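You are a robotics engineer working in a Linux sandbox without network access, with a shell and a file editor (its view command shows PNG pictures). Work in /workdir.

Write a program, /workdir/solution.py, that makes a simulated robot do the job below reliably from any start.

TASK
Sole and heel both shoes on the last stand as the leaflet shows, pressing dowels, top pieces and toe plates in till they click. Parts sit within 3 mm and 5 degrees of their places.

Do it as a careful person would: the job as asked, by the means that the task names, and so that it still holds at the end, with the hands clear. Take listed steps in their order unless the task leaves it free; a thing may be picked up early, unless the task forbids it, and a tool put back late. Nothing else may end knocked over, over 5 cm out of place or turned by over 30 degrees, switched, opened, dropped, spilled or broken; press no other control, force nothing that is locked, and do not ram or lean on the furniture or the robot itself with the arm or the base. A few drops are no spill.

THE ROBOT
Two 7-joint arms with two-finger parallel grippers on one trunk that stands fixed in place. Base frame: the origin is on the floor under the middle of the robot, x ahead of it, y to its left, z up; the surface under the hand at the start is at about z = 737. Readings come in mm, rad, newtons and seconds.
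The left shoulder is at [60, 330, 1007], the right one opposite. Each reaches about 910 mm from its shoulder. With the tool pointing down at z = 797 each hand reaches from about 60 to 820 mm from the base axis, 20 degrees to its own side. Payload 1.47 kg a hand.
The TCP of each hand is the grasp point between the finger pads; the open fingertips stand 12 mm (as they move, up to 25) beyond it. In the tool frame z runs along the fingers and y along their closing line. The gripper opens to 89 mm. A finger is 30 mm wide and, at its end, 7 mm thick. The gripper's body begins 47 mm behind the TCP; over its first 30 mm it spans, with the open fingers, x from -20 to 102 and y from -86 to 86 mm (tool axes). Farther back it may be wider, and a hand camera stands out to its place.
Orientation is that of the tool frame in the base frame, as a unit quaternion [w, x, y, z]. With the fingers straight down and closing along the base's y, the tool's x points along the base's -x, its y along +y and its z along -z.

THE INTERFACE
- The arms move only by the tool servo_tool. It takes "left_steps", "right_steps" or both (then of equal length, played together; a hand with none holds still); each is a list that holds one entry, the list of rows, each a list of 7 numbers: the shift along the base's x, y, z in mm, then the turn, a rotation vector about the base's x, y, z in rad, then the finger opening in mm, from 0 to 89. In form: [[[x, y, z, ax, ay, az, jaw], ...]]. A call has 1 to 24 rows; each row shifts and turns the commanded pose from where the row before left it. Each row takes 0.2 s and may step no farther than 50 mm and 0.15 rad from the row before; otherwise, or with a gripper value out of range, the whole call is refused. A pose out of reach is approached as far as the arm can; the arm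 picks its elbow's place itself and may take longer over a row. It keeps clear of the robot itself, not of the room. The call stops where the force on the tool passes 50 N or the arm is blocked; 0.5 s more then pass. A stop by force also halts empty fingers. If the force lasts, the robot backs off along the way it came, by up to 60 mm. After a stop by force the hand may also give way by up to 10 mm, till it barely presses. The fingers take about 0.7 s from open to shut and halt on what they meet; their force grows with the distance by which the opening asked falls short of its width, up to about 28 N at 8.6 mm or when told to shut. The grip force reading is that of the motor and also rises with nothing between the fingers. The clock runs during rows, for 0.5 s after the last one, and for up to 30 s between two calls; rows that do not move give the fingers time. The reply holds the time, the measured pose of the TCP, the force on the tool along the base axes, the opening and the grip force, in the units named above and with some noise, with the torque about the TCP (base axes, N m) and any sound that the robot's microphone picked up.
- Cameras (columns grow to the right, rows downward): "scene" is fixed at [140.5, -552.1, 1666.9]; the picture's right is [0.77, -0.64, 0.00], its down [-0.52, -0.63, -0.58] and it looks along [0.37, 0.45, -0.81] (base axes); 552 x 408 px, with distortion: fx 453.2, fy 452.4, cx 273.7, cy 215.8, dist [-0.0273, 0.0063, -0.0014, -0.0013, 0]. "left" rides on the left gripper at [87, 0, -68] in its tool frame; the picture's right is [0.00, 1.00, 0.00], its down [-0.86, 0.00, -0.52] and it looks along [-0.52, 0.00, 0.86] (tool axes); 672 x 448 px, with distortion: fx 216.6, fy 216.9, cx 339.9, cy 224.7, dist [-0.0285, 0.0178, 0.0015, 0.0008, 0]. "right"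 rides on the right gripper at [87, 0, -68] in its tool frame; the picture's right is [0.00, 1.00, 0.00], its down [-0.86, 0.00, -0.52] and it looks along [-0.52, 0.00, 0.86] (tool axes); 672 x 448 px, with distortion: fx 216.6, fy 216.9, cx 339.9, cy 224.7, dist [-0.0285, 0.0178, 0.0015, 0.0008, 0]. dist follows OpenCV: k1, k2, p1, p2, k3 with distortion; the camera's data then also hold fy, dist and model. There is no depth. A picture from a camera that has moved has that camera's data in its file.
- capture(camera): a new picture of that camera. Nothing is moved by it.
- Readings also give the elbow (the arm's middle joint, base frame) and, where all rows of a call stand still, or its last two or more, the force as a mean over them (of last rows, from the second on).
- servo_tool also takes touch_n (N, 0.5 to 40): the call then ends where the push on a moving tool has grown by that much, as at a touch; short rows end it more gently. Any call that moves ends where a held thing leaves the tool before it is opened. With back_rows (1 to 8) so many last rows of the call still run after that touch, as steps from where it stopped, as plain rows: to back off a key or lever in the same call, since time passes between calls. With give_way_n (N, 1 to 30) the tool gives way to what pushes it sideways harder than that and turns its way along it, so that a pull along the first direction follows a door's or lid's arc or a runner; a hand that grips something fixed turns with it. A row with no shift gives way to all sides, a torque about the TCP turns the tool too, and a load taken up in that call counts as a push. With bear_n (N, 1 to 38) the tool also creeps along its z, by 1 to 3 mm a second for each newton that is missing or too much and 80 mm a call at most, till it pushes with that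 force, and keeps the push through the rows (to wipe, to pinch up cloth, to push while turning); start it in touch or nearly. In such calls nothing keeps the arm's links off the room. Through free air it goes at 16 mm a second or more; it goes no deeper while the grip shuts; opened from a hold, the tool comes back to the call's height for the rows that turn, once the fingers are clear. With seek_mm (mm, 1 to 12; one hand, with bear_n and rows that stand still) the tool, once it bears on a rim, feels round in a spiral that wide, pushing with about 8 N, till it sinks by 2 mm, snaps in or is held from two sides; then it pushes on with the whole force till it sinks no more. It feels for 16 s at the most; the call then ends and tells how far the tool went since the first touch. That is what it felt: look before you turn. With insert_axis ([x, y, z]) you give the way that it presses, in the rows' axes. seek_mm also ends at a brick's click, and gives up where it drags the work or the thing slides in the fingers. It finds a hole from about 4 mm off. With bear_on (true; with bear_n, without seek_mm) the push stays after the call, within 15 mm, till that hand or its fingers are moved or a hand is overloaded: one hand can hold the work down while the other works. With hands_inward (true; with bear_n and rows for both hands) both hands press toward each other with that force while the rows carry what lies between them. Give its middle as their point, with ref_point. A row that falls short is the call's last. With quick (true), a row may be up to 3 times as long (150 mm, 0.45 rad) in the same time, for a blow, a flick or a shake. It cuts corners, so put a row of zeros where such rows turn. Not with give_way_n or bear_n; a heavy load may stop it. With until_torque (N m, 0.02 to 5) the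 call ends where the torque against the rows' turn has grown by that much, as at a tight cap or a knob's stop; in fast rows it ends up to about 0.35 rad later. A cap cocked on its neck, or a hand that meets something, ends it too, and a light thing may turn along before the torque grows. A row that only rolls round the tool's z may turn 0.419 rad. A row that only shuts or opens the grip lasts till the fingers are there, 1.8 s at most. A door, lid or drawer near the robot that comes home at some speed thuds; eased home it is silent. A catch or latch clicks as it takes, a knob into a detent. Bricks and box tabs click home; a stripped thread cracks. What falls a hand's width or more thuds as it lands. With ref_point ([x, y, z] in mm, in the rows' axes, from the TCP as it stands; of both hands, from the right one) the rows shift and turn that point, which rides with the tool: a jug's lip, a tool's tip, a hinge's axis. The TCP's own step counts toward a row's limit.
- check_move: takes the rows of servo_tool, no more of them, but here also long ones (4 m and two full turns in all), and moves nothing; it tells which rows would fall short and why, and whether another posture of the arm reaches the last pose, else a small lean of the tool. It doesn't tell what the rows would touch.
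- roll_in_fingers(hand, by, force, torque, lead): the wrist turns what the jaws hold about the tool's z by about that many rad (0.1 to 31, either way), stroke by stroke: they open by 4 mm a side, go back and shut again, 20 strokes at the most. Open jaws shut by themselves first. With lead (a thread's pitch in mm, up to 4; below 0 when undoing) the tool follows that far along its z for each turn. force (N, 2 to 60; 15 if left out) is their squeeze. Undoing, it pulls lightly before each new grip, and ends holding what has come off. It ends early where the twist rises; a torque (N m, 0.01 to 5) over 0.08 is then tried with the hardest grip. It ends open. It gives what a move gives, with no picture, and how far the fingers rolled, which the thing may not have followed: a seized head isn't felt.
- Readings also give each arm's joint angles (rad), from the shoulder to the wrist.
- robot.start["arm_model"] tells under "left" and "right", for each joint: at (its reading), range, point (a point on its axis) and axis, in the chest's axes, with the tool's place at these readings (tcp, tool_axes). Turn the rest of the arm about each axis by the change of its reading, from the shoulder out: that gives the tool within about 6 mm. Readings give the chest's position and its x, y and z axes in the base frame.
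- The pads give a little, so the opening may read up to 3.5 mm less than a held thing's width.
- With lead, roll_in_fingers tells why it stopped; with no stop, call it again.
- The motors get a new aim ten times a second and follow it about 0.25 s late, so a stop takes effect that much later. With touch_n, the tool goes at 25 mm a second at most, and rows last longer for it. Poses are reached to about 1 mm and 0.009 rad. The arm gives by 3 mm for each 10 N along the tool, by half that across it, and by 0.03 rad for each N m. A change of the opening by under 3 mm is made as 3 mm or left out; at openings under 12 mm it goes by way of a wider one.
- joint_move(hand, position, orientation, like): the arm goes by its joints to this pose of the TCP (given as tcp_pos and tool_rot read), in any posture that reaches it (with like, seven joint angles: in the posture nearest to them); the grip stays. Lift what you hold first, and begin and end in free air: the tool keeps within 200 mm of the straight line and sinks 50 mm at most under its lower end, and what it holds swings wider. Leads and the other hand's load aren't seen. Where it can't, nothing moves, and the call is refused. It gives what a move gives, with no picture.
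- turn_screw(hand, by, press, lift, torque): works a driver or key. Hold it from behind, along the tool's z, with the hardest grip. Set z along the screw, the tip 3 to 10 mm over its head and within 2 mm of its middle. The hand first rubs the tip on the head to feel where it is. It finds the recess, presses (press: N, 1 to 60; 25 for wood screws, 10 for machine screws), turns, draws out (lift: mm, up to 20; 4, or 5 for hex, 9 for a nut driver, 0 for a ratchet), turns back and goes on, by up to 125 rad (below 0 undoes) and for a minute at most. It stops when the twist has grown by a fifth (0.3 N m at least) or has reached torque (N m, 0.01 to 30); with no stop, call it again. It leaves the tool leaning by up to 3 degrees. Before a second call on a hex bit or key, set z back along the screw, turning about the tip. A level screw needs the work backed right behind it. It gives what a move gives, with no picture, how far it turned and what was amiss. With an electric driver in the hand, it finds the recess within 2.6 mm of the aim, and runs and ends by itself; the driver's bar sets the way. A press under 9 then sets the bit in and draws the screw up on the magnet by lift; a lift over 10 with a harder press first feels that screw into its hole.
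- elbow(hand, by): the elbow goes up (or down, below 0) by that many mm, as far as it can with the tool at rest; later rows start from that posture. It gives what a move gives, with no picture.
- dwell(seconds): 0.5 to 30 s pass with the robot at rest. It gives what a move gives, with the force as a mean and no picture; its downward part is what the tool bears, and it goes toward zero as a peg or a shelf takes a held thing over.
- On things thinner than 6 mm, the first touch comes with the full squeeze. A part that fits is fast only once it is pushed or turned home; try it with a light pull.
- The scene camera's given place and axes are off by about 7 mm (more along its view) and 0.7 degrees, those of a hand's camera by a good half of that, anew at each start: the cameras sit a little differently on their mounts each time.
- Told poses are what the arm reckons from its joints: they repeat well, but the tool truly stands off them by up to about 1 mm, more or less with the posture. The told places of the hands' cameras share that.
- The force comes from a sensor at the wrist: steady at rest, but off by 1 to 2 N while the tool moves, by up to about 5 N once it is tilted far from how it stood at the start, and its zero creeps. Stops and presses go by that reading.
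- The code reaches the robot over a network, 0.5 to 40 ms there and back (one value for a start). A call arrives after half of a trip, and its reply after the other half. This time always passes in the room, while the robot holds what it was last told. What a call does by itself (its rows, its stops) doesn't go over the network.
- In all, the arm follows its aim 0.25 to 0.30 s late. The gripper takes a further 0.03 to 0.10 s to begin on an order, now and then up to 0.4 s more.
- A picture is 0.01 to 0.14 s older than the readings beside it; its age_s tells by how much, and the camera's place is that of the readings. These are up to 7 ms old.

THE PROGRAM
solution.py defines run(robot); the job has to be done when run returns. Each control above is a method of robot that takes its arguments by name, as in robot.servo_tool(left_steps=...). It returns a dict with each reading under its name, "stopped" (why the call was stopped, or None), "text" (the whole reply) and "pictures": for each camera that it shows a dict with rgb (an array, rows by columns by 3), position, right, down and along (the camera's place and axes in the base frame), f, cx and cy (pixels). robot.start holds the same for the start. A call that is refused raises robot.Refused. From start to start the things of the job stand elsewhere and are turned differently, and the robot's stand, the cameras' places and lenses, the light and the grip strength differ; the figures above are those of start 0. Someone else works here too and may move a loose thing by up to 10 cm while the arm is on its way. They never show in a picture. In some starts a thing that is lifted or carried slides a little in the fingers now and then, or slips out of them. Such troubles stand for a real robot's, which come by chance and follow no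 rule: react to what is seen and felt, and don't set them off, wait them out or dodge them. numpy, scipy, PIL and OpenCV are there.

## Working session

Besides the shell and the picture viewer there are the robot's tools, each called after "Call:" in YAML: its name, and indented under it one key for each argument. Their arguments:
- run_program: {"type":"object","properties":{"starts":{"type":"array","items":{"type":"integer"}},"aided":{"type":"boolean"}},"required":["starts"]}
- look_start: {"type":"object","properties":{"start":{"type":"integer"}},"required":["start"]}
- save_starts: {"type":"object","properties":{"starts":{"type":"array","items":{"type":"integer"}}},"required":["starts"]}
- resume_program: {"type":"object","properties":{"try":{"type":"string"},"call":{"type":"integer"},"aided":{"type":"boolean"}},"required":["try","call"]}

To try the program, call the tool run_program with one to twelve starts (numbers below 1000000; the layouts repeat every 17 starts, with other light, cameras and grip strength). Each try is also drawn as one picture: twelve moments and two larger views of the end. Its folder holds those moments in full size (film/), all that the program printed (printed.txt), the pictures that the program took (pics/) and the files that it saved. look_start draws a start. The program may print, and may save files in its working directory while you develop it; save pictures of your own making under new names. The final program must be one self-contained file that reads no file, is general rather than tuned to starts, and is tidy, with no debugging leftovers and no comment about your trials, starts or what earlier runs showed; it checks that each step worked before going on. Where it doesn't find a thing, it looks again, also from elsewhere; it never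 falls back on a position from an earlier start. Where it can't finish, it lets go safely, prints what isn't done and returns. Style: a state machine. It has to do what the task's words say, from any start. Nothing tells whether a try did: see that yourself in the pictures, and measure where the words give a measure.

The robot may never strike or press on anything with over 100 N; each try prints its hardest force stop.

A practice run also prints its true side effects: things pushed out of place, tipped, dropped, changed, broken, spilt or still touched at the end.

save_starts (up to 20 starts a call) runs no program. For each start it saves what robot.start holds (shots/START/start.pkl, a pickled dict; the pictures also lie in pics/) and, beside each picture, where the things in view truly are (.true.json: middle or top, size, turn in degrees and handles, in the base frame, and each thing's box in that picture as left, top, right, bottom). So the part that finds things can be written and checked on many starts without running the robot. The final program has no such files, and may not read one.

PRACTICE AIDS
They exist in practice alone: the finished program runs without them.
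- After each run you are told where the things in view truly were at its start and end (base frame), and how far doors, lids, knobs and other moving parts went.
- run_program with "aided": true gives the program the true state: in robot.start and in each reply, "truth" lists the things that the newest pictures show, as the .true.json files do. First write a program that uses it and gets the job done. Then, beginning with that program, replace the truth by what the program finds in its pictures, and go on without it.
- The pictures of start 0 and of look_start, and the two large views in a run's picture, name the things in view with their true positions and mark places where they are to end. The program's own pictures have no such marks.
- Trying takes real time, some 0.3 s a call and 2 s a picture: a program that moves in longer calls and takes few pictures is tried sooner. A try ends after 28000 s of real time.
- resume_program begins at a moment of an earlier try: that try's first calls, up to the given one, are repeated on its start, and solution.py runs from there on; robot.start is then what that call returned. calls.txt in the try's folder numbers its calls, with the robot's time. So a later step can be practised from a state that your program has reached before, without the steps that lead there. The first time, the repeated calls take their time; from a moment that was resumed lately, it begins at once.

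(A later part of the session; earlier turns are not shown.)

```bash
cd /workdir && wc -l src/*.py && cat src/e_bench.py
```

```text
   118 src/a_geometry.py
   295 src/b_shapes.py
   479 src/c_vision.py
   300 src/d_arm.py
   473 src/e_bench.py
   672 src/f_job.py
  2337 total
# ---------------------------------------------------------------- the bench, and planning on it

LEANS = (0, 8, -8, 16, -16, 24, -24, 32, -32, 40, -40, 48, -48, 56, -56)
LOOKOUTS = ((-45, 55, -55), (-45, -55, -55), (0, 55, -70), (0, -55, -70), (-60, 0, -90), (0, 0, -70))

# How the tool sits on a grip: at the part's underside or not, turned about its z, leaning about
# the closing line, and rolled so that one finger reaches deeper than the other.
Manner = namedtuple("Manner", "under turn lean roll", defaults=[0])
# An arm's grip on a part, with the tool's pose in the part's axes.
Take = namedtuple("Take", "arm grip manner tool")
# A way to move a part: a take, the opening with which to come and go, and the part's pose where
# it is picked and where it is put.
Hold = namedtuple("Hold", "cost part arm grip manner tool opening pick put")
# Where a part of some shape may lie, and from how far to look there.
Lead = namedtuple("Lead", "shape point distance")


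class Part:
    def __init__(self, shape, pose):
        self.shape, self.pose = shape, pose

    @property
    def centre(self):
        return self.shape.centre(self.pose)


def shoe_on(stand, side):
    return stand @ frame(y=-MIRROR[side] * SHOE_SPACING / 2)


class Bench:
    """Where things are, as far as they have been seen."""

    def __init__(self, stand):
        self.stand, self.leaflet, self.mats = stand, None, {}
        self.loose, self.fitted, self.leads = [], [], []

    @property
    def level(self):
        return self.stand[2, 3] - SHOE_HEIGHT

    def beside(self, side):
        """The middle of the bench's top on one side of the stand."""
        return self.stand @ frame(120, -MIRROR[side] * 290, -SHOE_HEIGHT)

    def boxes(self):
        foot = self.stand @ frame(z=-SHOE_HEIGHT)
        boxes = [box(foot, *corners) for corners in ROOM_BLOCKS]
        for side in MIRROR:
            shoe = shoe_on(self.stand, side)
            boxes += sole_boxes(shoe, MIRROR[side], 32)
            boxes += [box(shoe, (x0, -y, -10), (x1, y, -depth)) for x0, x1, y, depth in SHOE_BLOCKS]
        for side, mat in self.mats.items():
            boxes += [box(mat, (x0, MIRROR[side] * y0, -20), (x1, MIRROR[side] * y1, z))
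                      for x0, x1, y0, y1, z in MAT_BLOCKS]
        if self.leaflet is not None:
            boxes.append(box(self.leaflet, LEAFLET.low - 12 * UP, LEAFLET.high))
        return boxes + [b for part in self.fitted for b in part.shape.boxes(part.pose)]

    def fixtures(self):
        return Obstacles(self.boxes())

    def obstacles(self, but=None):
        return Obstacles(self.boxes() + [b for part in self.loose if part is not but
                                         for b in part.shape.boxes(part.pose)])

    def landmarks(self):
        """All the things whose outlines are known."""
        return (self.loose + self.fitted + [Part(SHOES[side], shoe_on(self.stand, side)) for side in MIRROR]
                + [Part(MAT, mat @ frame(z=MAT.thick)) for mat in self.mats.values()]
                + [Part(FOOT, self.stand @ frame(z=FOOT.thick - SHOE_HEIGHT))])

    def neighbours(self, part):
        """The loose sheets that lie close by a part, the nearest first."""
        gaps = {other: Obstacles(other.shape.boxes(other.pose)).distance(apply(part.pose, part.shape.cloud)).min()
                for other in self.loose if other is not part and isinstance(other.shape, Sheet)}
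        return sorted((other for other in gaps if gaps[other] < 35), key=gaps.get)

    def free_spots(self, part, blocked):
        """The nearest poses on the open bench in which a part may be laid, out of another one's way."""

        def free(pose):
            points = apply(pose, shape.cloud)
            return (norm(points - blocked.centre).min() > blocked.shape.radius + 40
                    and apply(inverse(self.stand), points)[:, 0].min() > -50
                    and obstacles.distance(points + 30 * UP).min() > 29.5)

        shape, obstacles = part.shape, self.obstacles()
        spots = apply(self.stand, grid(range(0, 400, 30), range(-540, 541, 30), (-SHOE_HEIGHT,)))
        poses = (shape.lying(frame(*spot), yaw_of(part.pose) + yaw, 0)
                 for spot in sorted(spots, key=lambda spot: norm(spot - part.centre)) for yaw in (0, -90, 90))
        return list(itertools.islice(filter(free, poses), 40))

    def by_colour(self, shape, views, near, radius):
        """Sightings of the things of a shape that stand out by their colour round a point."""
        if isinstance(shape, Solid):
            fixtures = self.fixtures()
            for spot in solid_spots(shape, views):
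                for guess in solid_guesses(shape, views, spot) if norm((spot - near)[:2]) < radius else []:
                    seen = fit_resting(shape, views, guess, 3)
                    if (fixtures.distance(apply(seen.pose, shape.core)).min() > -3
                            and apply(seen.pose, shape.cloud)[:, 2].min() > self.level - 5):
                        yield seen._replace(quality=seen.quality + 0.4 * (cover(shape, views, seen.pose) - 0.5))
            return
        plane = frame(*near[:2], near[2] + shape.thick / 2)
        for view in views:
            for guess in sheet_guesses(shape, view, plane, radius, np.arange(0, 360, 10), 3):
                guess = fit(shape, [view], guess, [15, 15, 12, 4, 4, 15], shape.radius / 8 + 2)
                if guess.quality > 0.35:
                    yield fit_resting(shape, views, fit(shape, views, guess.pose, [15] * 6, 5).pose, 3)

    def by_traces(self, shape, views, near, radius):
        """Sightings of a strayed part, which may lie anyhow and on anything; doubtful ones become leads."""
        obstacles = self.obstacles()
        traces = [Traces(shape, view, self.landmarks(), obstacles) for view in views]
        traced = [fit_resting(shape, views, guess, 3) for guess in traced_guesses(shape, traces, near, radius)]
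        for seen in sorted([*self.by_colour(shape, views, near, radius), *traced], key=lambda s: s.quality):
            contours = [shape.contour(view, seen.pose) for view in views]
            support = [trace.support(apply(seen.pose, points), normal)
                       for trace, (points, normal, _) in zip(traces, contours)]
            quality = 0.35 * seen.quality + 0.65 * np.array(support) + 0.03 * ((tilt_of(seen.pose) + 1) % 90 < 2)
            gap, point = obstacles.distance(apply(seen.pose, shape.cloud)).min(), shape.centre(seen.pose)
            rests = gap < 22 and obstacles.distance(apply(seen.pose, shape.core)).min() > -8
            expected = norm(point - near) < 8 or norm(point - near) < 22 and point[2] > self.stand[2, 3]
            plain = seen.seen > 0.55 and seen.quality > (0.8 if expected else 0.92) and shape not in SOLES.values()
            if rests and (plain or quality.mean() > (0.6 if expected else 0.72)):
                yield seen._replace(quality=quality.mean())
            elif quality.max() > (0.6 if rests else 0.68):
                self.leads.insert(0, Lead(shape, point, 160))

    def locate(self, shape, views, near, radius, strayed):
        """The things of a shape that a pair of views shows round a point, the surest first."""
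        if strayed and shape is not TOE_PLATE:
            sightings = self.by_traces(shape, views, near, radius)
        else:
            sightings = (s for s in self.by_colour(shape, views, near, radius) if s.quality > 0.78 and s.seen > 0.4)
        found = []
        for sighting in sorted(sightings, key=lambda s: -s.quality):
            part = Part(shape, sighting.pose)
            part.q = sighting.quality, sighting.seen  # DEBUG
            if all(norm(part.centre - other.centre) > 20 for other in found):
                found.append(part)
        return found

    def note_parts(self, shapes, views, near, radius, strayed=False):
        """Add the parts that the views show, and leads to small ones that they only hint at."""

        def distinct(part, other):
            small = isinstance(part.shape, Solid) and isinstance(other.shape, Solid)
            unlike = part.shape is not other.shape or other in self.fitted and abs(tilt_of(part.pose) - 90) < 45
            return norm(part.centre - other.centre) > (4 if strayed and unlike else
                                                       20 if small else 5 if other in self.fitted else 14)

        for view in views if strayed and self.leaflet is not None else []:
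            view.hide([apply(self.leaflet, LEAFLET.cloud)])
        for shape in sorted(shapes, key=lambda s: -s.radius):
            for view in views:
                view.obstacles = self.obstacles() if strayed or isinstance(shape, Solid) else self.fixtures()
            for part in self.locate(shape, views, near, radius, strayed):
                if all(distinct(part, other) for other in self.loose + self.fitted):
                    self.loose.append(part)
            if shape is TOE_PLATE:
                self.leads += [Lead(shape, point, 180) for view in views
                               for point in patches(shape, view) if norm(point - near) < radius]

    def note_mat(self, side, views):
        """Find a mat by its outline; tells whether it has turned up in a new place."""
        for view in views:
            view.obstacles = None
        top = self.mats.get(side, self.beside(side)) @ frame(z=MAT.thick)
        guesses = [top] + sheet_guesses(MAT, views[-1], top, 170, np.arange(-30, 31, 3), 2)
        seen = surest(fit(MAT, views, guess, [15, 15, 0.3, 0.1, 0.1, 4], 15) for guess in guesses)
        still = fit(MAT, views, top, [1, 1, 0.3, 0.1, 0.1, 0.25], 1).quality if side in self.mats else 0
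        if seen.seen < 0.25 or seen.quality < max(0.52, still + 0.2):
            return False
        self.mats[side] = frame(*seen.pose[:2, 3], self.level, yaw_of(seen.pose))
        return MAT.apart(seen.pose, top) > 10

    def note_leaflet(self, views):
        seen = fit(LEAFLET, views, leaflet_guess(views, self.level), [20, 20, 2, 2, 2, 6], 20)
        if seen.quality > 0.7 and seen.seen > 0.25:
            self.leaflet = seen.pose

    def note_side(self, side, views):
        """Note afresh what lies on one side of the stand; the places that prove empty are leads."""
        point = self.beside(side)[:3, 3] + RAIL_HEIGHT * UP
        places = [part for part in self.loose if side in self.mats and norm(part.centre - self.mats[side][:3, 3]) < 280]
        self.loose = [part for part in self.loose if part not in places]
        self.note_leaflet(views)
        self.note_parts({shape for shape, _ in mat_places(side)} - {DOWEL}, views, point, 330)
        self.note_mat(side, views)
        self.note_parts([DOWEL, TOE_PLATE], views, point, 330)
        places += [Part(shape, self.mats[side] @ pose) for shape, pose in mat_places(side) if side in self.mats]
        self.leads += [Lead(place.shape, place.centre, 200) for place in places
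                       if all(norm(part.centre - place.centre) > 9 for part in self.loose)]


def clearance(arm, tool, opening, obstacles, load=None):
    """The least gap between the obstacles and the hand with its load (points in the tool's axes)."""
    middles, radii = arm.balls(tool, opening)
    gap = (obstacles.distance(middles) - radii).min()
    return gap if load is None else min(gap, obstacles.distance(apply(tool, load)).min())


def room_to_grip(arm, tool, grip, opening, obstacles):
    return min(clearance(arm, shifted(tool, 2.5 * UP), jaw, obstacles) for jaw in (opening, grip.width))


def route(arm, goal, obstacles, load):
    """The lowest way to the goal that clears the obstacles, and whether it is a tight one."""

    def gaps(poses):
        """The positions along a path, and the room that the hand has at each."""
        path = [blend(a, b, share) for a, b in zip(poses, poses[1:])
                for share in np.linspace(0, 1, int(norm(b[:3, 3] - a[:3, 3]) / 15) + 2)[1:]]
        room = [min(clearance(arm, pose, opening, obstacles, load), arm.leeway(pose)) for pose in path]
        return np.array(path)[:, :3, 3], np.array(room)

    def margin(poses, wanted=14):
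        """How much room is to spare along a path; less is wanted near its ends."""
        positions, room = gaps(poses)
        near_ends = np.min(end_room.clip(max=6) - 2 + 0.08 * norm(positions[:, None] - ends), 1)
        return np.min(room - near_ends.clip(max=wanted))

    def way_out(pose):
        """The pose, or the nearest one beside or behind it, from which the hand can rise."""
        ways = [-pose[:3, 2]] + [apply(frame(yaw=yaw), (1, 0, 0.05)) for yaw in range(0, 360, 45)]
        choices = []
        for shift in [0] + [far * way for far in (25, 55, 90, 140) for way in ways]:
            beside = arm.within_reach(shifted(pose, shift)) if choices else pose
            choices.append((margin([pose, beside, raised(beside, pose[2, 3] + 200)], 5), beside))
            if choices[-1][0] >= 0:
                break
        return max(choices, key=lambda choice: choice[0])[1]

    def raised(pose, z):
        return arm.within_reach(shifted(pose, max(z - pose[2, 3], 0) * UP))

    start, opening = arm.tool, arm.jaw if load is None else arm.opening
    first, last = start, goal
    ends, end_room = (values[[0, -1]] for values in gaps([start, start, goal]))
    best = arm.sweep(start, goal)
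    spare = margin([start] + best)
    if spare < 0:
        first, last = way_out(start), way_out(goal)
        for z in max(start[2, 3], goal[2, 3]) + np.arange(0, 230, 25):
            over = raised(first, z)
            path = [first, over] + arm.sweep(over, raised(last, z)) + [last, goal]
            room = margin([start] + path)
            if room > min(spare + 1.5, 0):
                best, spare = path, room
            if spare >= 0 or z > arm.shoulder[2] + 60:
                break
    return best, first is not start or last is not goal or gaps([start] + best)[1].min() < 4


def way_to_lift(arm, part, bench):
    """The poses by which to lift a gripped part: straight up, unless something hangs over it."""

    def room(poses):
        drawn, lifted = poses
        path = [blend(drawn, lifted, share) for share in (0.15, 0.3, 0.45, 0.6, 0.8, 1)]
        caught = above and Obstacles(above).distance(np.concatenate([apply(pose, load) for pose in path])).min() < 0
        hand = [clearance(arm, pose, arm.opening, obstacles) for pose in poses]
        return min(2, hand[1], hand[0] + 4 if drawn is not tool else 2) - 4 * bool(caught)

    tool, obstacles = arm.tool, bench.obstacles(part)
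    load = apply(inverse(tool) @ part.pose, part.shape.cloud)
    above = [b for other in bench.loose if other.centre[2] > part.centre[2] + 4 for b in other.shape.boxes(other.pose)]
    way = unit(np.cross(UP, tool[:3, 1]))
    starts = [tool] + [shifted(tool, far * way + UP) for far in (12, -12, 24, -24, 36, -36, 50, -50)]
    lifts, least = [(0, 30), (15, 18), (30, 6)], (0, 15 if part.shape is TOE_PLATE else 8)
    return max(([drawn, arm.within_reach(shifted(drawn @ frame(z=-back), up * UP))]
                for drawn in starts for back, up in lifts + [least] * (drawn is tool)), key=room)


def open_side(point, obstacles):
    """The direction, as near the vertical as may be, from which what is round a point is in sight."""
    points = point + grid((-25, 0, 25), (-25, 0, 25), (14,))
    directions = [apply(frame(yaw=yaw, pitch=lean), UP) for lean in (0, 20, 35, 50) for yaw in range(0, 360, 45)]
    return min(directions, key=lambda direction: np.sum(obstacles.free_share(point + 180 * direction, points) < 1))


def viewpoint(arm, point, eye, obstacles):
    """The easiest pose of the tool in which its camera looks at a point from about eye."""
    choices = []
    for yaw, off, lift in itertools.product(range(0, 360, 30), (10, 25, 40), (0, 50, 100)):
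        tool = frame(yaw=yaw) @ DOWN
        sight = apply(tool @ frame(pitch=-off), UP)
        tool = turned(tool, swing(sight, point - eye - lift * UP), np.zeros(3))
        wanted = shifted(tool, eye + lift * UP - apply(tool, CAMERA))
        tool = arm.within_reach(wanted)
        cost = (arm.strain(tool) + 0.5 * (2 * abs(off - 25) + lift + norm(tool[:3, 3] - wanted[:3, 3]))
                + 0.3 * (180 - tilt_of(tool)) + 0.05 * abs(arm.twist(tool) - arm.twist(arm.tool)))
        choices.append((cost, tool))
    for cost, tool in sorted(choices, key=lambda c: c[0]):
        if cost < np.inf and clearance(arm, tool, WIDE_OPEN, obstacles) > 20:
            return tool
    return None


def lookout(hold, obstacles):
    """A free pose of the tool beside a hold, from which the part is in sight, if there is one."""
    arm, points = hold.arm, apply(hold.pick, hold.part.shape.inner)
    for room, shift in itertools.product((10, 4), LOOKOUTS):
        tool = arm.within_reach(hold.pick @ hold.tool @ frame(*shift))
        if (arm.strain(tool) < np.inf and clearance(arm, tool, hold.opening, obstacles) > room
                and np.mean(obstacles.free_share(apply(tool, CAMERA), points) > 0.9) > 0.7):
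            return tool
    return None


def standoff(hold, pose, obstacles):
    """The tool's pose from which to come to a hold: behind it, and a little aside where that gives room."""
    tools = (hold.arm.within_reach(pose @ hold.tool @ frame(x, y, -hold.grip.bite - 14))
             for x, y in np.r_[[(0, 0)], 4 * COMPASS[::2], 8 * COMPASS])
    return max(tools, key=lambda tool: min(clearance(hold.arm, tool, hold.opening, obstacles), 0))


@functools.lru_cache(maxsize=None)
def tool_on(shape, grip, manner):
    """The tool's pose in a part's axes for a grip."""
    rotation = frame(pitch=manner.lean) @ DOWN
    pad = apply(rotation, grid(np.arange(-15, 15.1), (0,), tip_reach(grip.width) - np.arange(0, 38, 0.5)))
    depth = pad[:, 2].min() + grip.bite - pad[:, 2]
    middle = pad[(depth > 0) & (depth < shape.thick), 0].mean()
    face = frame(*grip.at, pitch=grip.pitch) @ (shape.overturn if manner.under else frame())
    sunk = abs(np.sin(np.radians(manner.roll))) * grip.width / 2
    return (face @ frame(z=-sunk, yaw=grip.yaw - 90 + manner.turn, roll=manner.roll)
            @ shifted(rotation, [-middle, 0, -grip.bite - pad[:, 2].min()]))


def takes_by(grips, arms, part, rolls=(0,)):
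    """All the ways in which the tools can sit on these grips of a part."""
    under = all(tilt_of(part.pose @ twin) > 110 for twin in part.shape.twins)
    manners = [Manner(under, *angles) for angles in itertools.product((0, 180), LEANS, rolls)]
    return [Take(arm, grip, manner, tool_on(part.shape, grip, manner))
            for arm, grip, manner in itertools.product(arms, grips, manners)]


def makeshift_takes(arms, part, obstacles):
    """Takes of a part that lies in a tight place: good enough to move it, but not to fit it."""
    points = apply(part.pose, part.shape.cloud)

    def pinch(yaw, lean, roll, aside, bite):
        """The tool's pose, and the line between the two points of contact in its axes."""
        attitude = frame(yaw=yaw, roll=roll) @ frame(pitch=lean) @ DOWN
        local = points @ attitude[:3, :3]
        a, b = (np.average(local, 0, np.exp(5 * (y - y.max()))) for y in (-local[:, 1], local[:, 1]))
        depth = max(a[2], b[2]) + bite - tip_reach(min(b[1] - a[1], WIDE_OPEN))
        return attitude @ frame((a[0] + b[0]) / 2 + aside, (a[1] + b[1]) / 2, depth), b - a

    def trouble(x, arm):
        tool, line = pinch(*x)
        posture, skew = arm.posture(tool), angle_between(line, np.array([0, 1, 0]))
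        gap = min(clearance(arm, shifted(tool, 2.5 * UP), min(line[1] + more, WIDE_OPEN), obstacles)
                  for more in (0, 13))
        excess = (3 - gap, 3 * (posture.stretch - FULL_STRETCH + 0.5), 22 - posture.bend, line[1] - 72,
                  abs(posture.twist) - 150, 15 - posture.berth, 0.5 * (skew - 25), abs(x[3]) + abs(line[0]) / 2 - 13.5)
        return 10 * np.maximum(excess, 0).sum() + 0.5 * skew + abs(x - [0, 0, 0, 0, 4]) @ [0, 0.3, 0.5, 0.7, 3]

    bounds = np.array([(-270, 270), (-60, 60), (-15, 15), (-13, 13), (2.5, 8)])
    tries = grid(range(-180, 180, 10), range(-45, 46, 15), (0,), (-12, 0, 12), (3,)).reshape(12, -1, 5)
    for arm in arms:
        key = functools.partial(trouble, arm=arm)
        for x in sorted((min(sector, key=key) for sector in tries), key=key)[:6]:
            simplex = np.r_[[x], x - np.diag(np.where(x > bounds.mean(1), 1, -1) * [5, 7, 3, 4, 1])]
            best = minimize(trouble, x, (arm,), "Nelder-Mead", bounds=bounds,
                            options={"maxfev": 350, "initial_simplex": simplex})
            tool, line = pinch(*best.x)
            if best.fun < 100:
                grip = Grip(None, round(best.x[0] % 360 / 45), 0, line[1], 6.0, best.fun)
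                yield Take(arm, grip, Manner(False, 0, 0), inverse(part.pose) @ tool)


def ways_to_hold(takes, part, obstacles, puts):
    """The ways to bring a part, by one of the takes, to one of the poses puts."""

    def easiest(poses, opening):
        choices = [(np.inf, None)]
        for pose in (pose @ twin for pose in poses for twin in (shape.twins if grip.width else [frame()])):
            tilt = 180 - tilt_of(pose @ tool)
            strain = arm.strain(pose @ tool) if tilt < 66 else np.inf
            if strain == np.inf:
                continue
            gap = room_to_grip(arm, pose @ tool, grip, opening, obstacles)
            if gap > -1.5:
                room = clearance(arm, pose @ tool @ frame(z=-14), opening, obstacles)
                slant = angle_between(apply(pose @ tool, CAMERA) - shape.centre(pose), UP)
                choices.append((strain + 0.3 * tilt + max(0, 10 - 10 * gap, 25 - 120 * gap) + 4 * max(0, 8 - room)
                                + 0.6 * max(0, slant - 55), pose))
        return min(choices, key=lambda choice: choice[0])

    shape = part.shape
    for arm, grip, manner, tool in takes:
        for spare, risk in ((8 if shape in SOLES.values() else 13, 0), (6, 30)):
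            opening = grip.width + spare
            pick_cost, pick = easiest([part.pose], opening)
            if pick is not None:
                break
        put_cost, put = easiest([] if pick is None else puts, opening)
        if put is not None:
            cost = (grip.cost + risk + 0.6 * abs(manner.lean) + 3 * abs(manner.roll) + pick_cost + put_cost
                    + 0.1 * abs(part.centre[1] - put[1, 3])
                    + 0.08 * (abs(part.centre[1] - arm.shoulder[1]) + abs(put[1, 3] - arm.shoulder[1])))
            yield Hold(cost, part, arm, grip, manner, tool, opening, pick, put)


def cost_to_fit(arms, part, obstacles, entry):
    holds = ways_to_hold(takes_by(part.shape.grips, arms, part), part, obstacles, [entry])
    return min((hold.cost for hold in holds), default=np.inf)


def stopovers(arms, part, obstacles, entry, spots):
    """The poses in which to set a part down on one of the spots, so that it is then easier to fit."""
    shape = part.shape
    rest, *others = {TOE_PLATE: (49, 62, 75), DOWEL: (90,)}.get(
        shape, (0, 70, -70) if tilt_of(part.pose) > 90 else (0,))
    choices = []
    for spot in spots:
        costs = [cost_to_fit(arms, Part(shape, shape.lying(spot, yaw, rest)), obstacles, entry)
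                 for yaw in range(-15, 330, 30)]
        choices += zip(np.maximum(costs, np.roll(costs, -1)), itertools.repeat(spot), range(0, 360, 30))
    limit = min(min(cost for cost, _, _ in choices) + 45, cost_to_fit(arms, part, obstacles, entry) - 20)
    return [shifted(shape.lying(spot, yaw, pitch), 8 * (shape is TOE_PLATE) * UP)
            for cost, spot, yaw in choices if cost < limit for pitch in (rest, *others)]


def pushes(arms, part, way):
    """The takes by which shut fingers stand behind a part, to push it along a level way."""

    def foremost(points, way):
        return np.average(points, 0, np.exp(points @ way - np.max(points @ way)))

    points = apply(part.pose, part.shape.cloud)
    off_line = abs((points - part.centre) @ np.cross(UP, way))
    rear = foremost(points[off_line < off_line.min() + 16], -way)
    floor = points[norm((points - rear)[:, :2]) < 25, 2].min() - 1.5
    leans = [(0, 0), *itertools.product((20, 40, 60), range(0, 360, 45))]
    for (lean, toward), spin in itertools.product(leans, range(0, 360, 45)):
        attitude = frame(yaw=np.degrees(np.arctan2(way[1], way[0])) + toward, pitch=lean) @ DOWN @ frame(yaw=spin)
        finger = apply(attitude, grid((-15, 15), (-7, 7), tip_reach(0) - np.arange(0, 40, 2)))
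        lowest = finger[:, 2].min()
        front = foremost(finger[finger[:, 2] < lowest + min(np.ptp(points[:, 2]), 12) + 2], way)
        tool = shifted(attitude, np.r_[(rear - 2.5 * way - front)[:2], floor - lowest])
        grip = Grip(None, tuple(way.round(1)), lean, 0.0, 8.0, 10 * bool(spin % 90))
        yield from (Take(arm, grip, Manner(False, 0, 0), inverse(part.pose) @ tool) for arm in arms)


def ways_to_slide(arms, part, bench, entry):
    """The ways to push a part out of a tight place, to where it is easy to take."""

    def gap(pose):
        return obstacles.distance(apply(pose, shape.cloud) + 3 * UP).min()

    def free(pose):
        return gap(pose) > min(gap(part.pose), 0) - 1.5 and apply(inverse(bench.stand), shape.centre(pose))[0] > -50

    def easy(pose):
        return cost_to_fit(arms, Part(shape, pose), obstacles, entry if shape in SOLES.values() else pose) < 130

    shape, obstacles = part.shape, bench.obstacles(part)
    needless = 300 * easy(part.pose)
    for yaw in np.arange(0, 360, 45) + yaw_of(part.pose if isinstance(shape, Sheet) else bench.stand):
        way = frame(yaw=yaw)[:3, 0]
        path = list(itertools.takewhile(free, (shifted(part.pose, far * way) for far in range(10, 141, 10))))
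        for goal in itertools.islice(filter(easy, path[3::2]), 1):
            for hold in ways_to_hold(pushes(arms, part, way), part, obstacles, [goal]):
                tools = (shifted(blend(part.pose, goal, share) @ hold.tool, 2.5 * UP) for share in (0.25, 0.5, 0.75))
                if all(clearance(hold.arm, tool, 0, obstacles) > -0.5 for tool in tools):
                    yield hold._replace(cost=hold.cost + needless + 0.4 * shape.apart(part.pose, goal))
```

```bash
cd /workdir && sed -n 1,340p src/f_job.py
```

```text
# ---------------------------------------------------------------- the job

# A step of the leaflet on one shoe: the part's place in the shoe's axes, how far it slides along
# its z to get there, and whether it has to click.
Step = namedtuple("Step", "side shape place entry clicks")

# Where to look for a missing part: a point in the stand's axes, and the camera's lean from there.
SEARCH_ROUND = [
    ((130, 90, -115), (0, 1.2)), ((130, -90, -115), (0, -1.2)), ((60, 450, -115), (0, 0)),
    ((60, -450, -115), (0, 0)), ((300, 130, -115), (0, 0)), ((260, -200, -115), (0, 0)),
    ((-40, 200, -115), (0, 0)), ((-40, -200, -115), (0, 0)), ((270, 420, -115), (0, 0)),
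    ((220, -450, -115), (0, 0)), ((-40, 0, -115), (-0.4, 0)), ((210, 0, -115), (0.7, 0)),
    ((100, 0, 12), (0, 0)), ((130, 280, -110), (0, 0)), ((110, -280, -110), (0, 0))]
# Where to tap for the hole with a dowel that is held by its side: across the closing line, and along it.
TAPS = ((0, 0), (2, 0), (-2, 0), (4, 0), (-4, 0), (1, 2), (-1, 2), (-1, -2), (1, -2), (6, 0), (-6, 0), (0, 0))
MOST_SETBACKS = 13                        # in any one step


def leaflet_steps():
    """Every step, on both shoes before the next; the shoes take turns to be first."""

    def stages(side):
        toe = frame(TOE_HOLE[0], MIRROR[side] * TOE_HOLE[1], RISE + 9)
        return [[Step(side, SHANK, frame(87, 0, rise(87), pitch=-SLOPE), 3.5, False)],
                [Step(side, CORKS[side], frame(z=RISE), 4.0, False)],
                [Step(side, DOWEL, frame(x, 0, 7), 13.0, True) for x in DOWEL_HOLES],
                [Step(side, SOLES[side], frame(z=5), 27.0, False)],
                [Step(side, DARK_LIFT, frame(z=11), 22.0, False)],
                [Step(side, PALE_LIFT, frame(z=17), 16.0, False)],
                [Step(side, DARK_LIFT, frame(z=23), 10.0, False)],
                [Step(side, TOP_PIECE, frame(z=32), 4.5, True)],
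                [Step(side, TOE_PLATE, toe, 12.0, True)]]

    steps = []
    for number, (right, left) in enumerate(zip(stages("right"), stages("left"))):
        steps += left + right if number % 2 else right + left
    return steps


class Job:
    """The state machine: each state is a method that returns the next state."""

    def __init__(self, robot):
        self.link = Link(robot)
        self.arms = {side: Arm(self.link, side) for side in ("left", "right")}
        self.steps = leaflet_steps()
        self.bench = self.arm = self.hold = None
        self.errand = None                # what is to be done with the part once it is gripped
        self.held = None                  # the pose of the part in the tool's axes
        self.place = None                 # where it is to be inserted, in the shoe's axes
        self.target = None                # the same in the base frame, as last seen
        self.failures = []                # the hold of each setback in this step
        self.visited = []                 # the eye points from which its part has been looked for
        self.pressed = []                 # the arm and the tool's pose for each outer part that has clicked
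        self.unsurveyed = []              # the sides of the bench that have to be looked over
        self.wary = False                 # whether the last way was barred
        self.presses = 0

    def run(self, state):
        while state:
            try:
                state = state()
            except Setback as setback:
                print("Setback:", setback)
                state = self.recover

    # -- helpers

    @property
    def step(self):
        return self.steps[0]

    @property
    def part(self):
        return self.hold.part

    @property
    def shoe(self):
        return shoe_on(self.arm.stand, self.step.side)

    @property
    def normal(self):
        return (self.shoe @ self.step.place)[:3, 2]

    @property
    def entry(self):
        """The pose down to which the part is brought in the fingers."""
        return self.shoe @ self.step.place @ frame(z=min(self.step.entry, 7) - 1)

    @property
    def pegged(self):
        """Whether a peg leads the part to its place; the others are dropped into pockets."""
        return self.step.entry > 4

    @property
    def sideways(self):
        """Whether a dowel is held by its side."""
        return self.part.shape is DOWEL and self.hold.grip != DOWEL.grips[0]

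    @property
    def soled(self):
        return any(part.shape is SOLES[self.step.side] for part in self.bench.fitted)

    def loose(self, shape):
        return [part for part in self.bench.loose if part.shape is shape]

    def missing(self):
        """The shapes of which fewer are known than needed."""
        needed = [step.shape for step in self.steps]
        return [shape for shape in dict.fromkeys(needed) if len(self.loose(shape)) < needed.count(shape)]

    def holding(self):
        """Whether the part is in the fingers; in a makeshift grip it may have turned to a narrower side."""
        if self.held is None:
            return False
        grip = self.hold.grip
        return max(grip.width - 5.5 if grip.at else 0, 2.5) < self.arm.opening < grip.width + 3.5

    def times_failed(self, hold):
        """How often this hold has failed in this step; another by the same grip counts as half."""
        return sum(1 if (other.arm, other.manner[:2]) == (hold.arm, hold.manner[:2]) else 0.5
                   for other in self.failures if other and other.grip[:3] == hold.grip[:3])

    def travel(self, goal, jaw=None, step=32.0):
        """Take the hand to a pose by a free way, and open it where there is room; failing that, take it back."""
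        arm, carrying = self.arm, self.held is not None
        load = apply(self.held, self.part.shape.cloud[::3]) if carrying else None
        obstacles = self.bench.obstacles(self.part if carrying else None)
        start, jaw = arm.tool, arm.jaw if jaw is None else jaw
        if jaw < arm.jaw or clearance(arm, start, jaw, obstacles) > 5:
            arm.jaw = jaw
        for _ in range(3):
            arm.aim = arm.tool
            poses, tight = route(arm, goal, obstacles, load)
            if tight: print("tight")  # DEBUG
            stopped = arm.move(poses, step, rest=1, **({"touch_n": 10} if tight or self.wary else {}))
            pushed, barred = norm(arm.reading("contact_force")) > 8, stopped not in (None, FELL_SHORT)
            self.wary = bool(stopped) or pushed
            if pushed or barred and carrying == self.holding():
                arm.back_off()
                raise Setback("the hand has met something")
            if step > 30:
                arm.raise_elbow()
            if barred:
                raise Setback(stopped)
            if arm.miss(goal) < 8:
                return arm.ease_jaw(jaw) if arm.jaw != jaw else None
        arm.move(route(arm, start, obstacles, load)[0], touch_n=6)
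        arm.move([arm.within_reach(shifted(arm.tool, max((arm.rest - arm.tool)[2, 3], 0) * UP))], touch_n=6)
        if clearance(arm, arm.tool, arm.jaw, obstacles, load) > 70:
            arm.unwind()
        raise Setback("the arm does not get there")

    def use(self, arm):
        """Bring the other arm to rest, and this one into an easy posture if it has wound itself up."""
        if self.arm not in (None, arm):
            self.travel(self.arm.rest)
        self.arm = arm
        if abs(arm.joints[[0, 2, 4]]).max() > 110:
            self.travel(arm.rest)
            arm.unwind()

    def look(self):
        return self.arm.look(self.bench.fixtures())

    def scan(self, point, distance, direction=UP):
        """Two views of a point from either side of a direction, or none where the arm can't."""
        arm = self.arm
        aside = unit(np.cross(UP, point - arm.shoulder + 1e4 * direction))
        tools = [viewpoint(arm, point, point + distance * unit(direction + way * aside),
                           self.bench.obstacles()) for way in (-0.25, 0.25)]
        if any(tool is None for tool in tools):
            return []
        views = []
        for tool in sorted(tools, key=lambda t: norm(t[:3, 3] - arm.tool[:3, 3])):
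            self.travel(tool, WIDE_OPEN)
            views.append(self.look())
        return views

    def next_lookout(self):
        """The point and the eye of the next look for the step's part: leads first, then a round."""
        bench, shape = self.bench, self.step.shape
        known = [part for part in bench.loose + bench.fitted if part.shape is shape]
        leads = ((lead.point, lead.point + lead.distance * open_side(lead.point, bench.fixtures()))
                 for lead in bench.leads if lead.shape is shape
                 and all(norm(lead.point - part.centre) > 25 for part in known))
        rounds = (apply(bench.stand, [point, point + distance * unit(np.r_[lean, 1.0])])
                  for distance in (230, 300) for point, lean in SEARCH_ROUND)
        for point, eye in itertools.chain(leads, rounds):
            if all(norm(eye - other) > 45 for other in self.visited):
                return point, eye
        return None

    def errands(self, part):
        """What may be done with a part, the shortest detour first: its cost, its kind and the ways."""
        shape, entry, arms, obstacles = part.shape, self.entry, self.arms.values(), self.bench.obstacles(part)
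        takes, makeshifts = takes_by(shape.grips, arms, part), []
        ball, heel = self.shoe @ frame(160, 0, RISE + 5 * self.soled), self.shoe @ frame(16, 0, 32)
        if not self.pegged and shape.apart(part.pose, self.shoe @ self.step.place) < 3.5:
            raised = ways_to_hold(takes, Part(shape, entry), obstacles, [entry])
            yield 0, "press", (hold._replace(part=part) for hold in raised)
        yield 0, "insert", ways_to_hold(takes, part, obstacles, [entry])
        if shape is not DOWEL:
            rolled = takes_by(shape.grips, arms, part, (-7, -4, 4, 7))
            yield 40, "insert", ways_to_hold(rolled, part, obstacles, [entry])
        if shape not in SOLES.values():
            stops = stopovers(arms, part, obstacles, entry, [ball, heel] if shape is TOE_PLATE else [ball])
            if shape is not TOE_PLATE or tilt_of(part.pose) > 110:
                takes += takes_by(END_GRIPS.get(shape, []), arms, part)
            yield 120, "set down", ways_to_hold(takes, part, obstacles, stops)
            if shape is TOE_PLATE:
                askew = [entry @ frame(yaw=yaw) for yaw in range(45, 360, 45)]
                yield 180, "insert", ways_to_hold(takes, part, obstacles, askew)
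            makeshifts = list(makeshift_takes(arms, part, obstacles))
            yield 180, "set down", ways_to_hold(makeshifts, part, obstacles, stops)
            rest = min((0, 49, -53, 180) if shape is TOE_PLATE else shape.rests,
                       key=lambda pitch: tilt_of(part.pose @ frame(pitch=-pitch)))
            yaws = range(90, 271, 45) if (shape, rest) == (TOE_PLATE, 180) else range(0, 360, 45)
            stops = [shifted(shape.lying(ball, yaw, rest), 8 * UP) for yaw in yaws]
            yield 280, "set down", ways_to_hold(takes + makeshifts, part, obstacles,
                                                [stop for stop in stops if shape.apart(stop, part.pose) > shape.radius])
        yield 280, "slide", ways_to_slide(arms, part, self.bench, entry)
        for rank, other in enumerate(self.bench.neighbours(part)):
            takes, spots = takes_by(other.shape.grips, arms, other), self.bench.free_spots(other, part)
            yield 330 + 50 * rank, "set down", ways_to_hold(takes, other, self.bench.obstacles(other), spots)
        foot = np.r_[part.centre[:2], apply(part.pose, shape.cloud)[:, 2].min()]
        toppling = [ball @ frame(yaw=yaw) @ shifted(part.pose, -foot) for yaw in range(0, 360, 45)]
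        yield 480, "set down", ways_to_hold(makeshifts, part, obstacles, toppling)

    def seen_shoe(self, view, pose):
        """The shoe's pose as a view shows it, in which the part is at the given pose."""
        side, soled = self.step.side, self.soled
        view.hide([apply(pose, self.part.shape.cloud)])
        mark, offset = (SOLES[side], frame(z=5)) if soled else (SHOES[side], frame())
        slack = [1, 1, 0.6, 0.2, 0.2, 1 if soled else 0.3]
        seen = surest(fit(mark, [view], self.shoe @ offset @ frame(yaw=yaw), slack, 3)
                      for yaw in ((0, -1.5, 1.5) if soled else (0,)))
        return seen.pose @ inverse(offset) if seen.quality > 0.75 and seen.seen > 0.2 else self.shoe

    def lose_part(self):
        """Forget where the part is, and look for it first where it may have fallen."""
        bench, part = self.bench, self.part
        if self.held is not None:
            part.pose, self.held = self.arm.tool @ self.held, None
        high, low = np.r_[part.centre[:2], bench.stand[2, 3] + 15], np.r_[part.centre[:2], bench.level + 12]
        leads = [Lead(part.shape, low, 200), Lead(part.shape, low, 290)]
        if part.centre[2] > high[2] - 30 and bench.fixtures().distance(high[None]) < 60:
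            leads.insert(0, Lead(part.shape, high, 170))
        bench.loose.remove(part)
        bench.leads, self.visited = leads + bench.leads, []

    def let_go(self):
        self.part.pose, self.held = self.arm.tool @ self.held, None
        self.arm.ease_jaw(self.hold.opening)
        self.arm.draw_back(self.hold.grip.bite + 16)

    def lay_down(self, pose):
        """Bring the part over a pose, lower it till it touches, and let it go."""
        arm, goal = self.arm, pose @ inverse(self.held)
        self.travel(arm.within_reach(shifted(goal, 30 * UP)))
        arm.settle(shifted(goal, 20 * UP), touch_n=4)
        arm.move([shifted(goal, -11 * UP)], step=1.5, touch_n=4)
        self.let_go()

    def shove(self, tool, way):
        """Set the shut fingers down at a pose, and push along a level way."""
        arm = self.arm
        arm.ease_jaw(0)
        if arm.move([tool], step=2, touch_n=3):
            arm.draw_back(1)
        arm.move([shifted(arm.aim, way)], step=3, touch_n=10)
        arm.draw_back(20)

    # -- states

    def find_stand(self):
        """Find the shoes in the hand cameras' pictures; where they don't show, look from elsewhere."""
        sightings = []
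        for arm in self.arms.values():
            if self.failures:
                shift = [220 + 25 * len(self.failures), 130 * MIRROR[arm.side], 80]
                arm.move(arm.sweep(arm.tool, shifted(DOWN, arm.shoulder + shift)), rest=1)
            view = arm.look()
            plane = frame(550, 0, arm.shoulder[2] - 140)
            sightings += [fit(STAND, [view], guess, [20, 20, 15, 0.7, 0.7, 8], 14)
                          for guess in sheet_guesses(STAND, view, plane, 330, np.arange(0, 360, 6), 2)]
        best = surest(sightings)
        if best is None or best.quality < 0.65:
            raise Setback("the shoes are not in sight")
        self.bench = Bench(frame(*best.pose[:3, 3], yaw_of(best.pose)))
        for arm in self.arms.values():
            arm.room = self.bench.fixtures()
        self.arm = self.arms["right"]
        return self.calibrate

    def calibrate(self):
        """Look at the shoes from four sides and touch one, to learn how the camera truly sits."""
        arm = next(arm for arm in self.arms.values() if arm.stand is None)
        self.use(arm)
        stand, sightings = self.bench.stand, []
        bearing = np.degrees(np.arctan2(*(stand[:3, 3] - arm.shoulder)[1::-1]))
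        for x, y, twist, pitch in ((20, 80, 100, 0), (160, 60, 0, -25), (90, 0, -100, -20), (20, -10, 0, 0)):
            point = apply(shoe_on(stand, arm.side), (x, MIRROR[arm.side] * y, 0))
            tool = frame(yaw=bearing + MIRROR[arm.side] * twist, pitch=pitch) @ DOWN
            self.travel(arm.within_reach(shifted(tool, point - apply(tool, (10, 0, 125)))), WIDE_OPEN)
            view = arm.look()
            seen = fit(STAND, [view], stand, [15, 15, 15, 1, 1, 3], 16)
            seen = fit(STAND, [view], seen.pose, [15, 15, 15, 1, 1, 3], 5)
            if seen.quality > 0.7:
                sightings.append((view, find_edges(view, STAND, seen.pose, 2)))
        if len(sightings) < 3:
            raise Setback("the shoes are not seen well enough")
        arm.fix, stand = calibrate(sightings, arm.fix, stand, None)
        self.bench.stand = stand
        touch = frame(*apply(shoe_on(stand, arm.side), (15, 0, tip_reach(0))), bearing) @ DOWN
        self.travel(shifted(touch, 9 * UP), 0.0)
        touched = arm.move([shifted(touch, -8 * UP)], step=1.2, touch_n=3)
        felt = arm.tool[2, 3] - tip_reach(0)
        arm.draw_back(40)
        if not touched:
            raise Setback("the shoe is not felt where it is seen")
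        arm.fix, arm.stand = calibrate(sightings, arm.fix, stand, felt)
        self.bench.stand = min((other.stand for other in self.arms.values() if other.stand is not None),
                               key=lambda pose: pose[2, 3])
        self.unsurveyed.append(arm.side)
        return self.find

    def survey(self):
        """Find the leaflet, the mat and the parts on one side of the bench."""
        side = self.unsurveyed[-1]
        self.use(self.arms[side])
        views = self.scan(self.bench.beside(side)[:3, 3] + RAIL_HEIGHT * UP, 310)
        if views:
            self.bench.note_side(side, views)
        self.unsurveyed, self.visited = self.unsurveyed[:-1], []
        return self.find

    def find(self):
        if self.link.pops:
            return self.press_again
```

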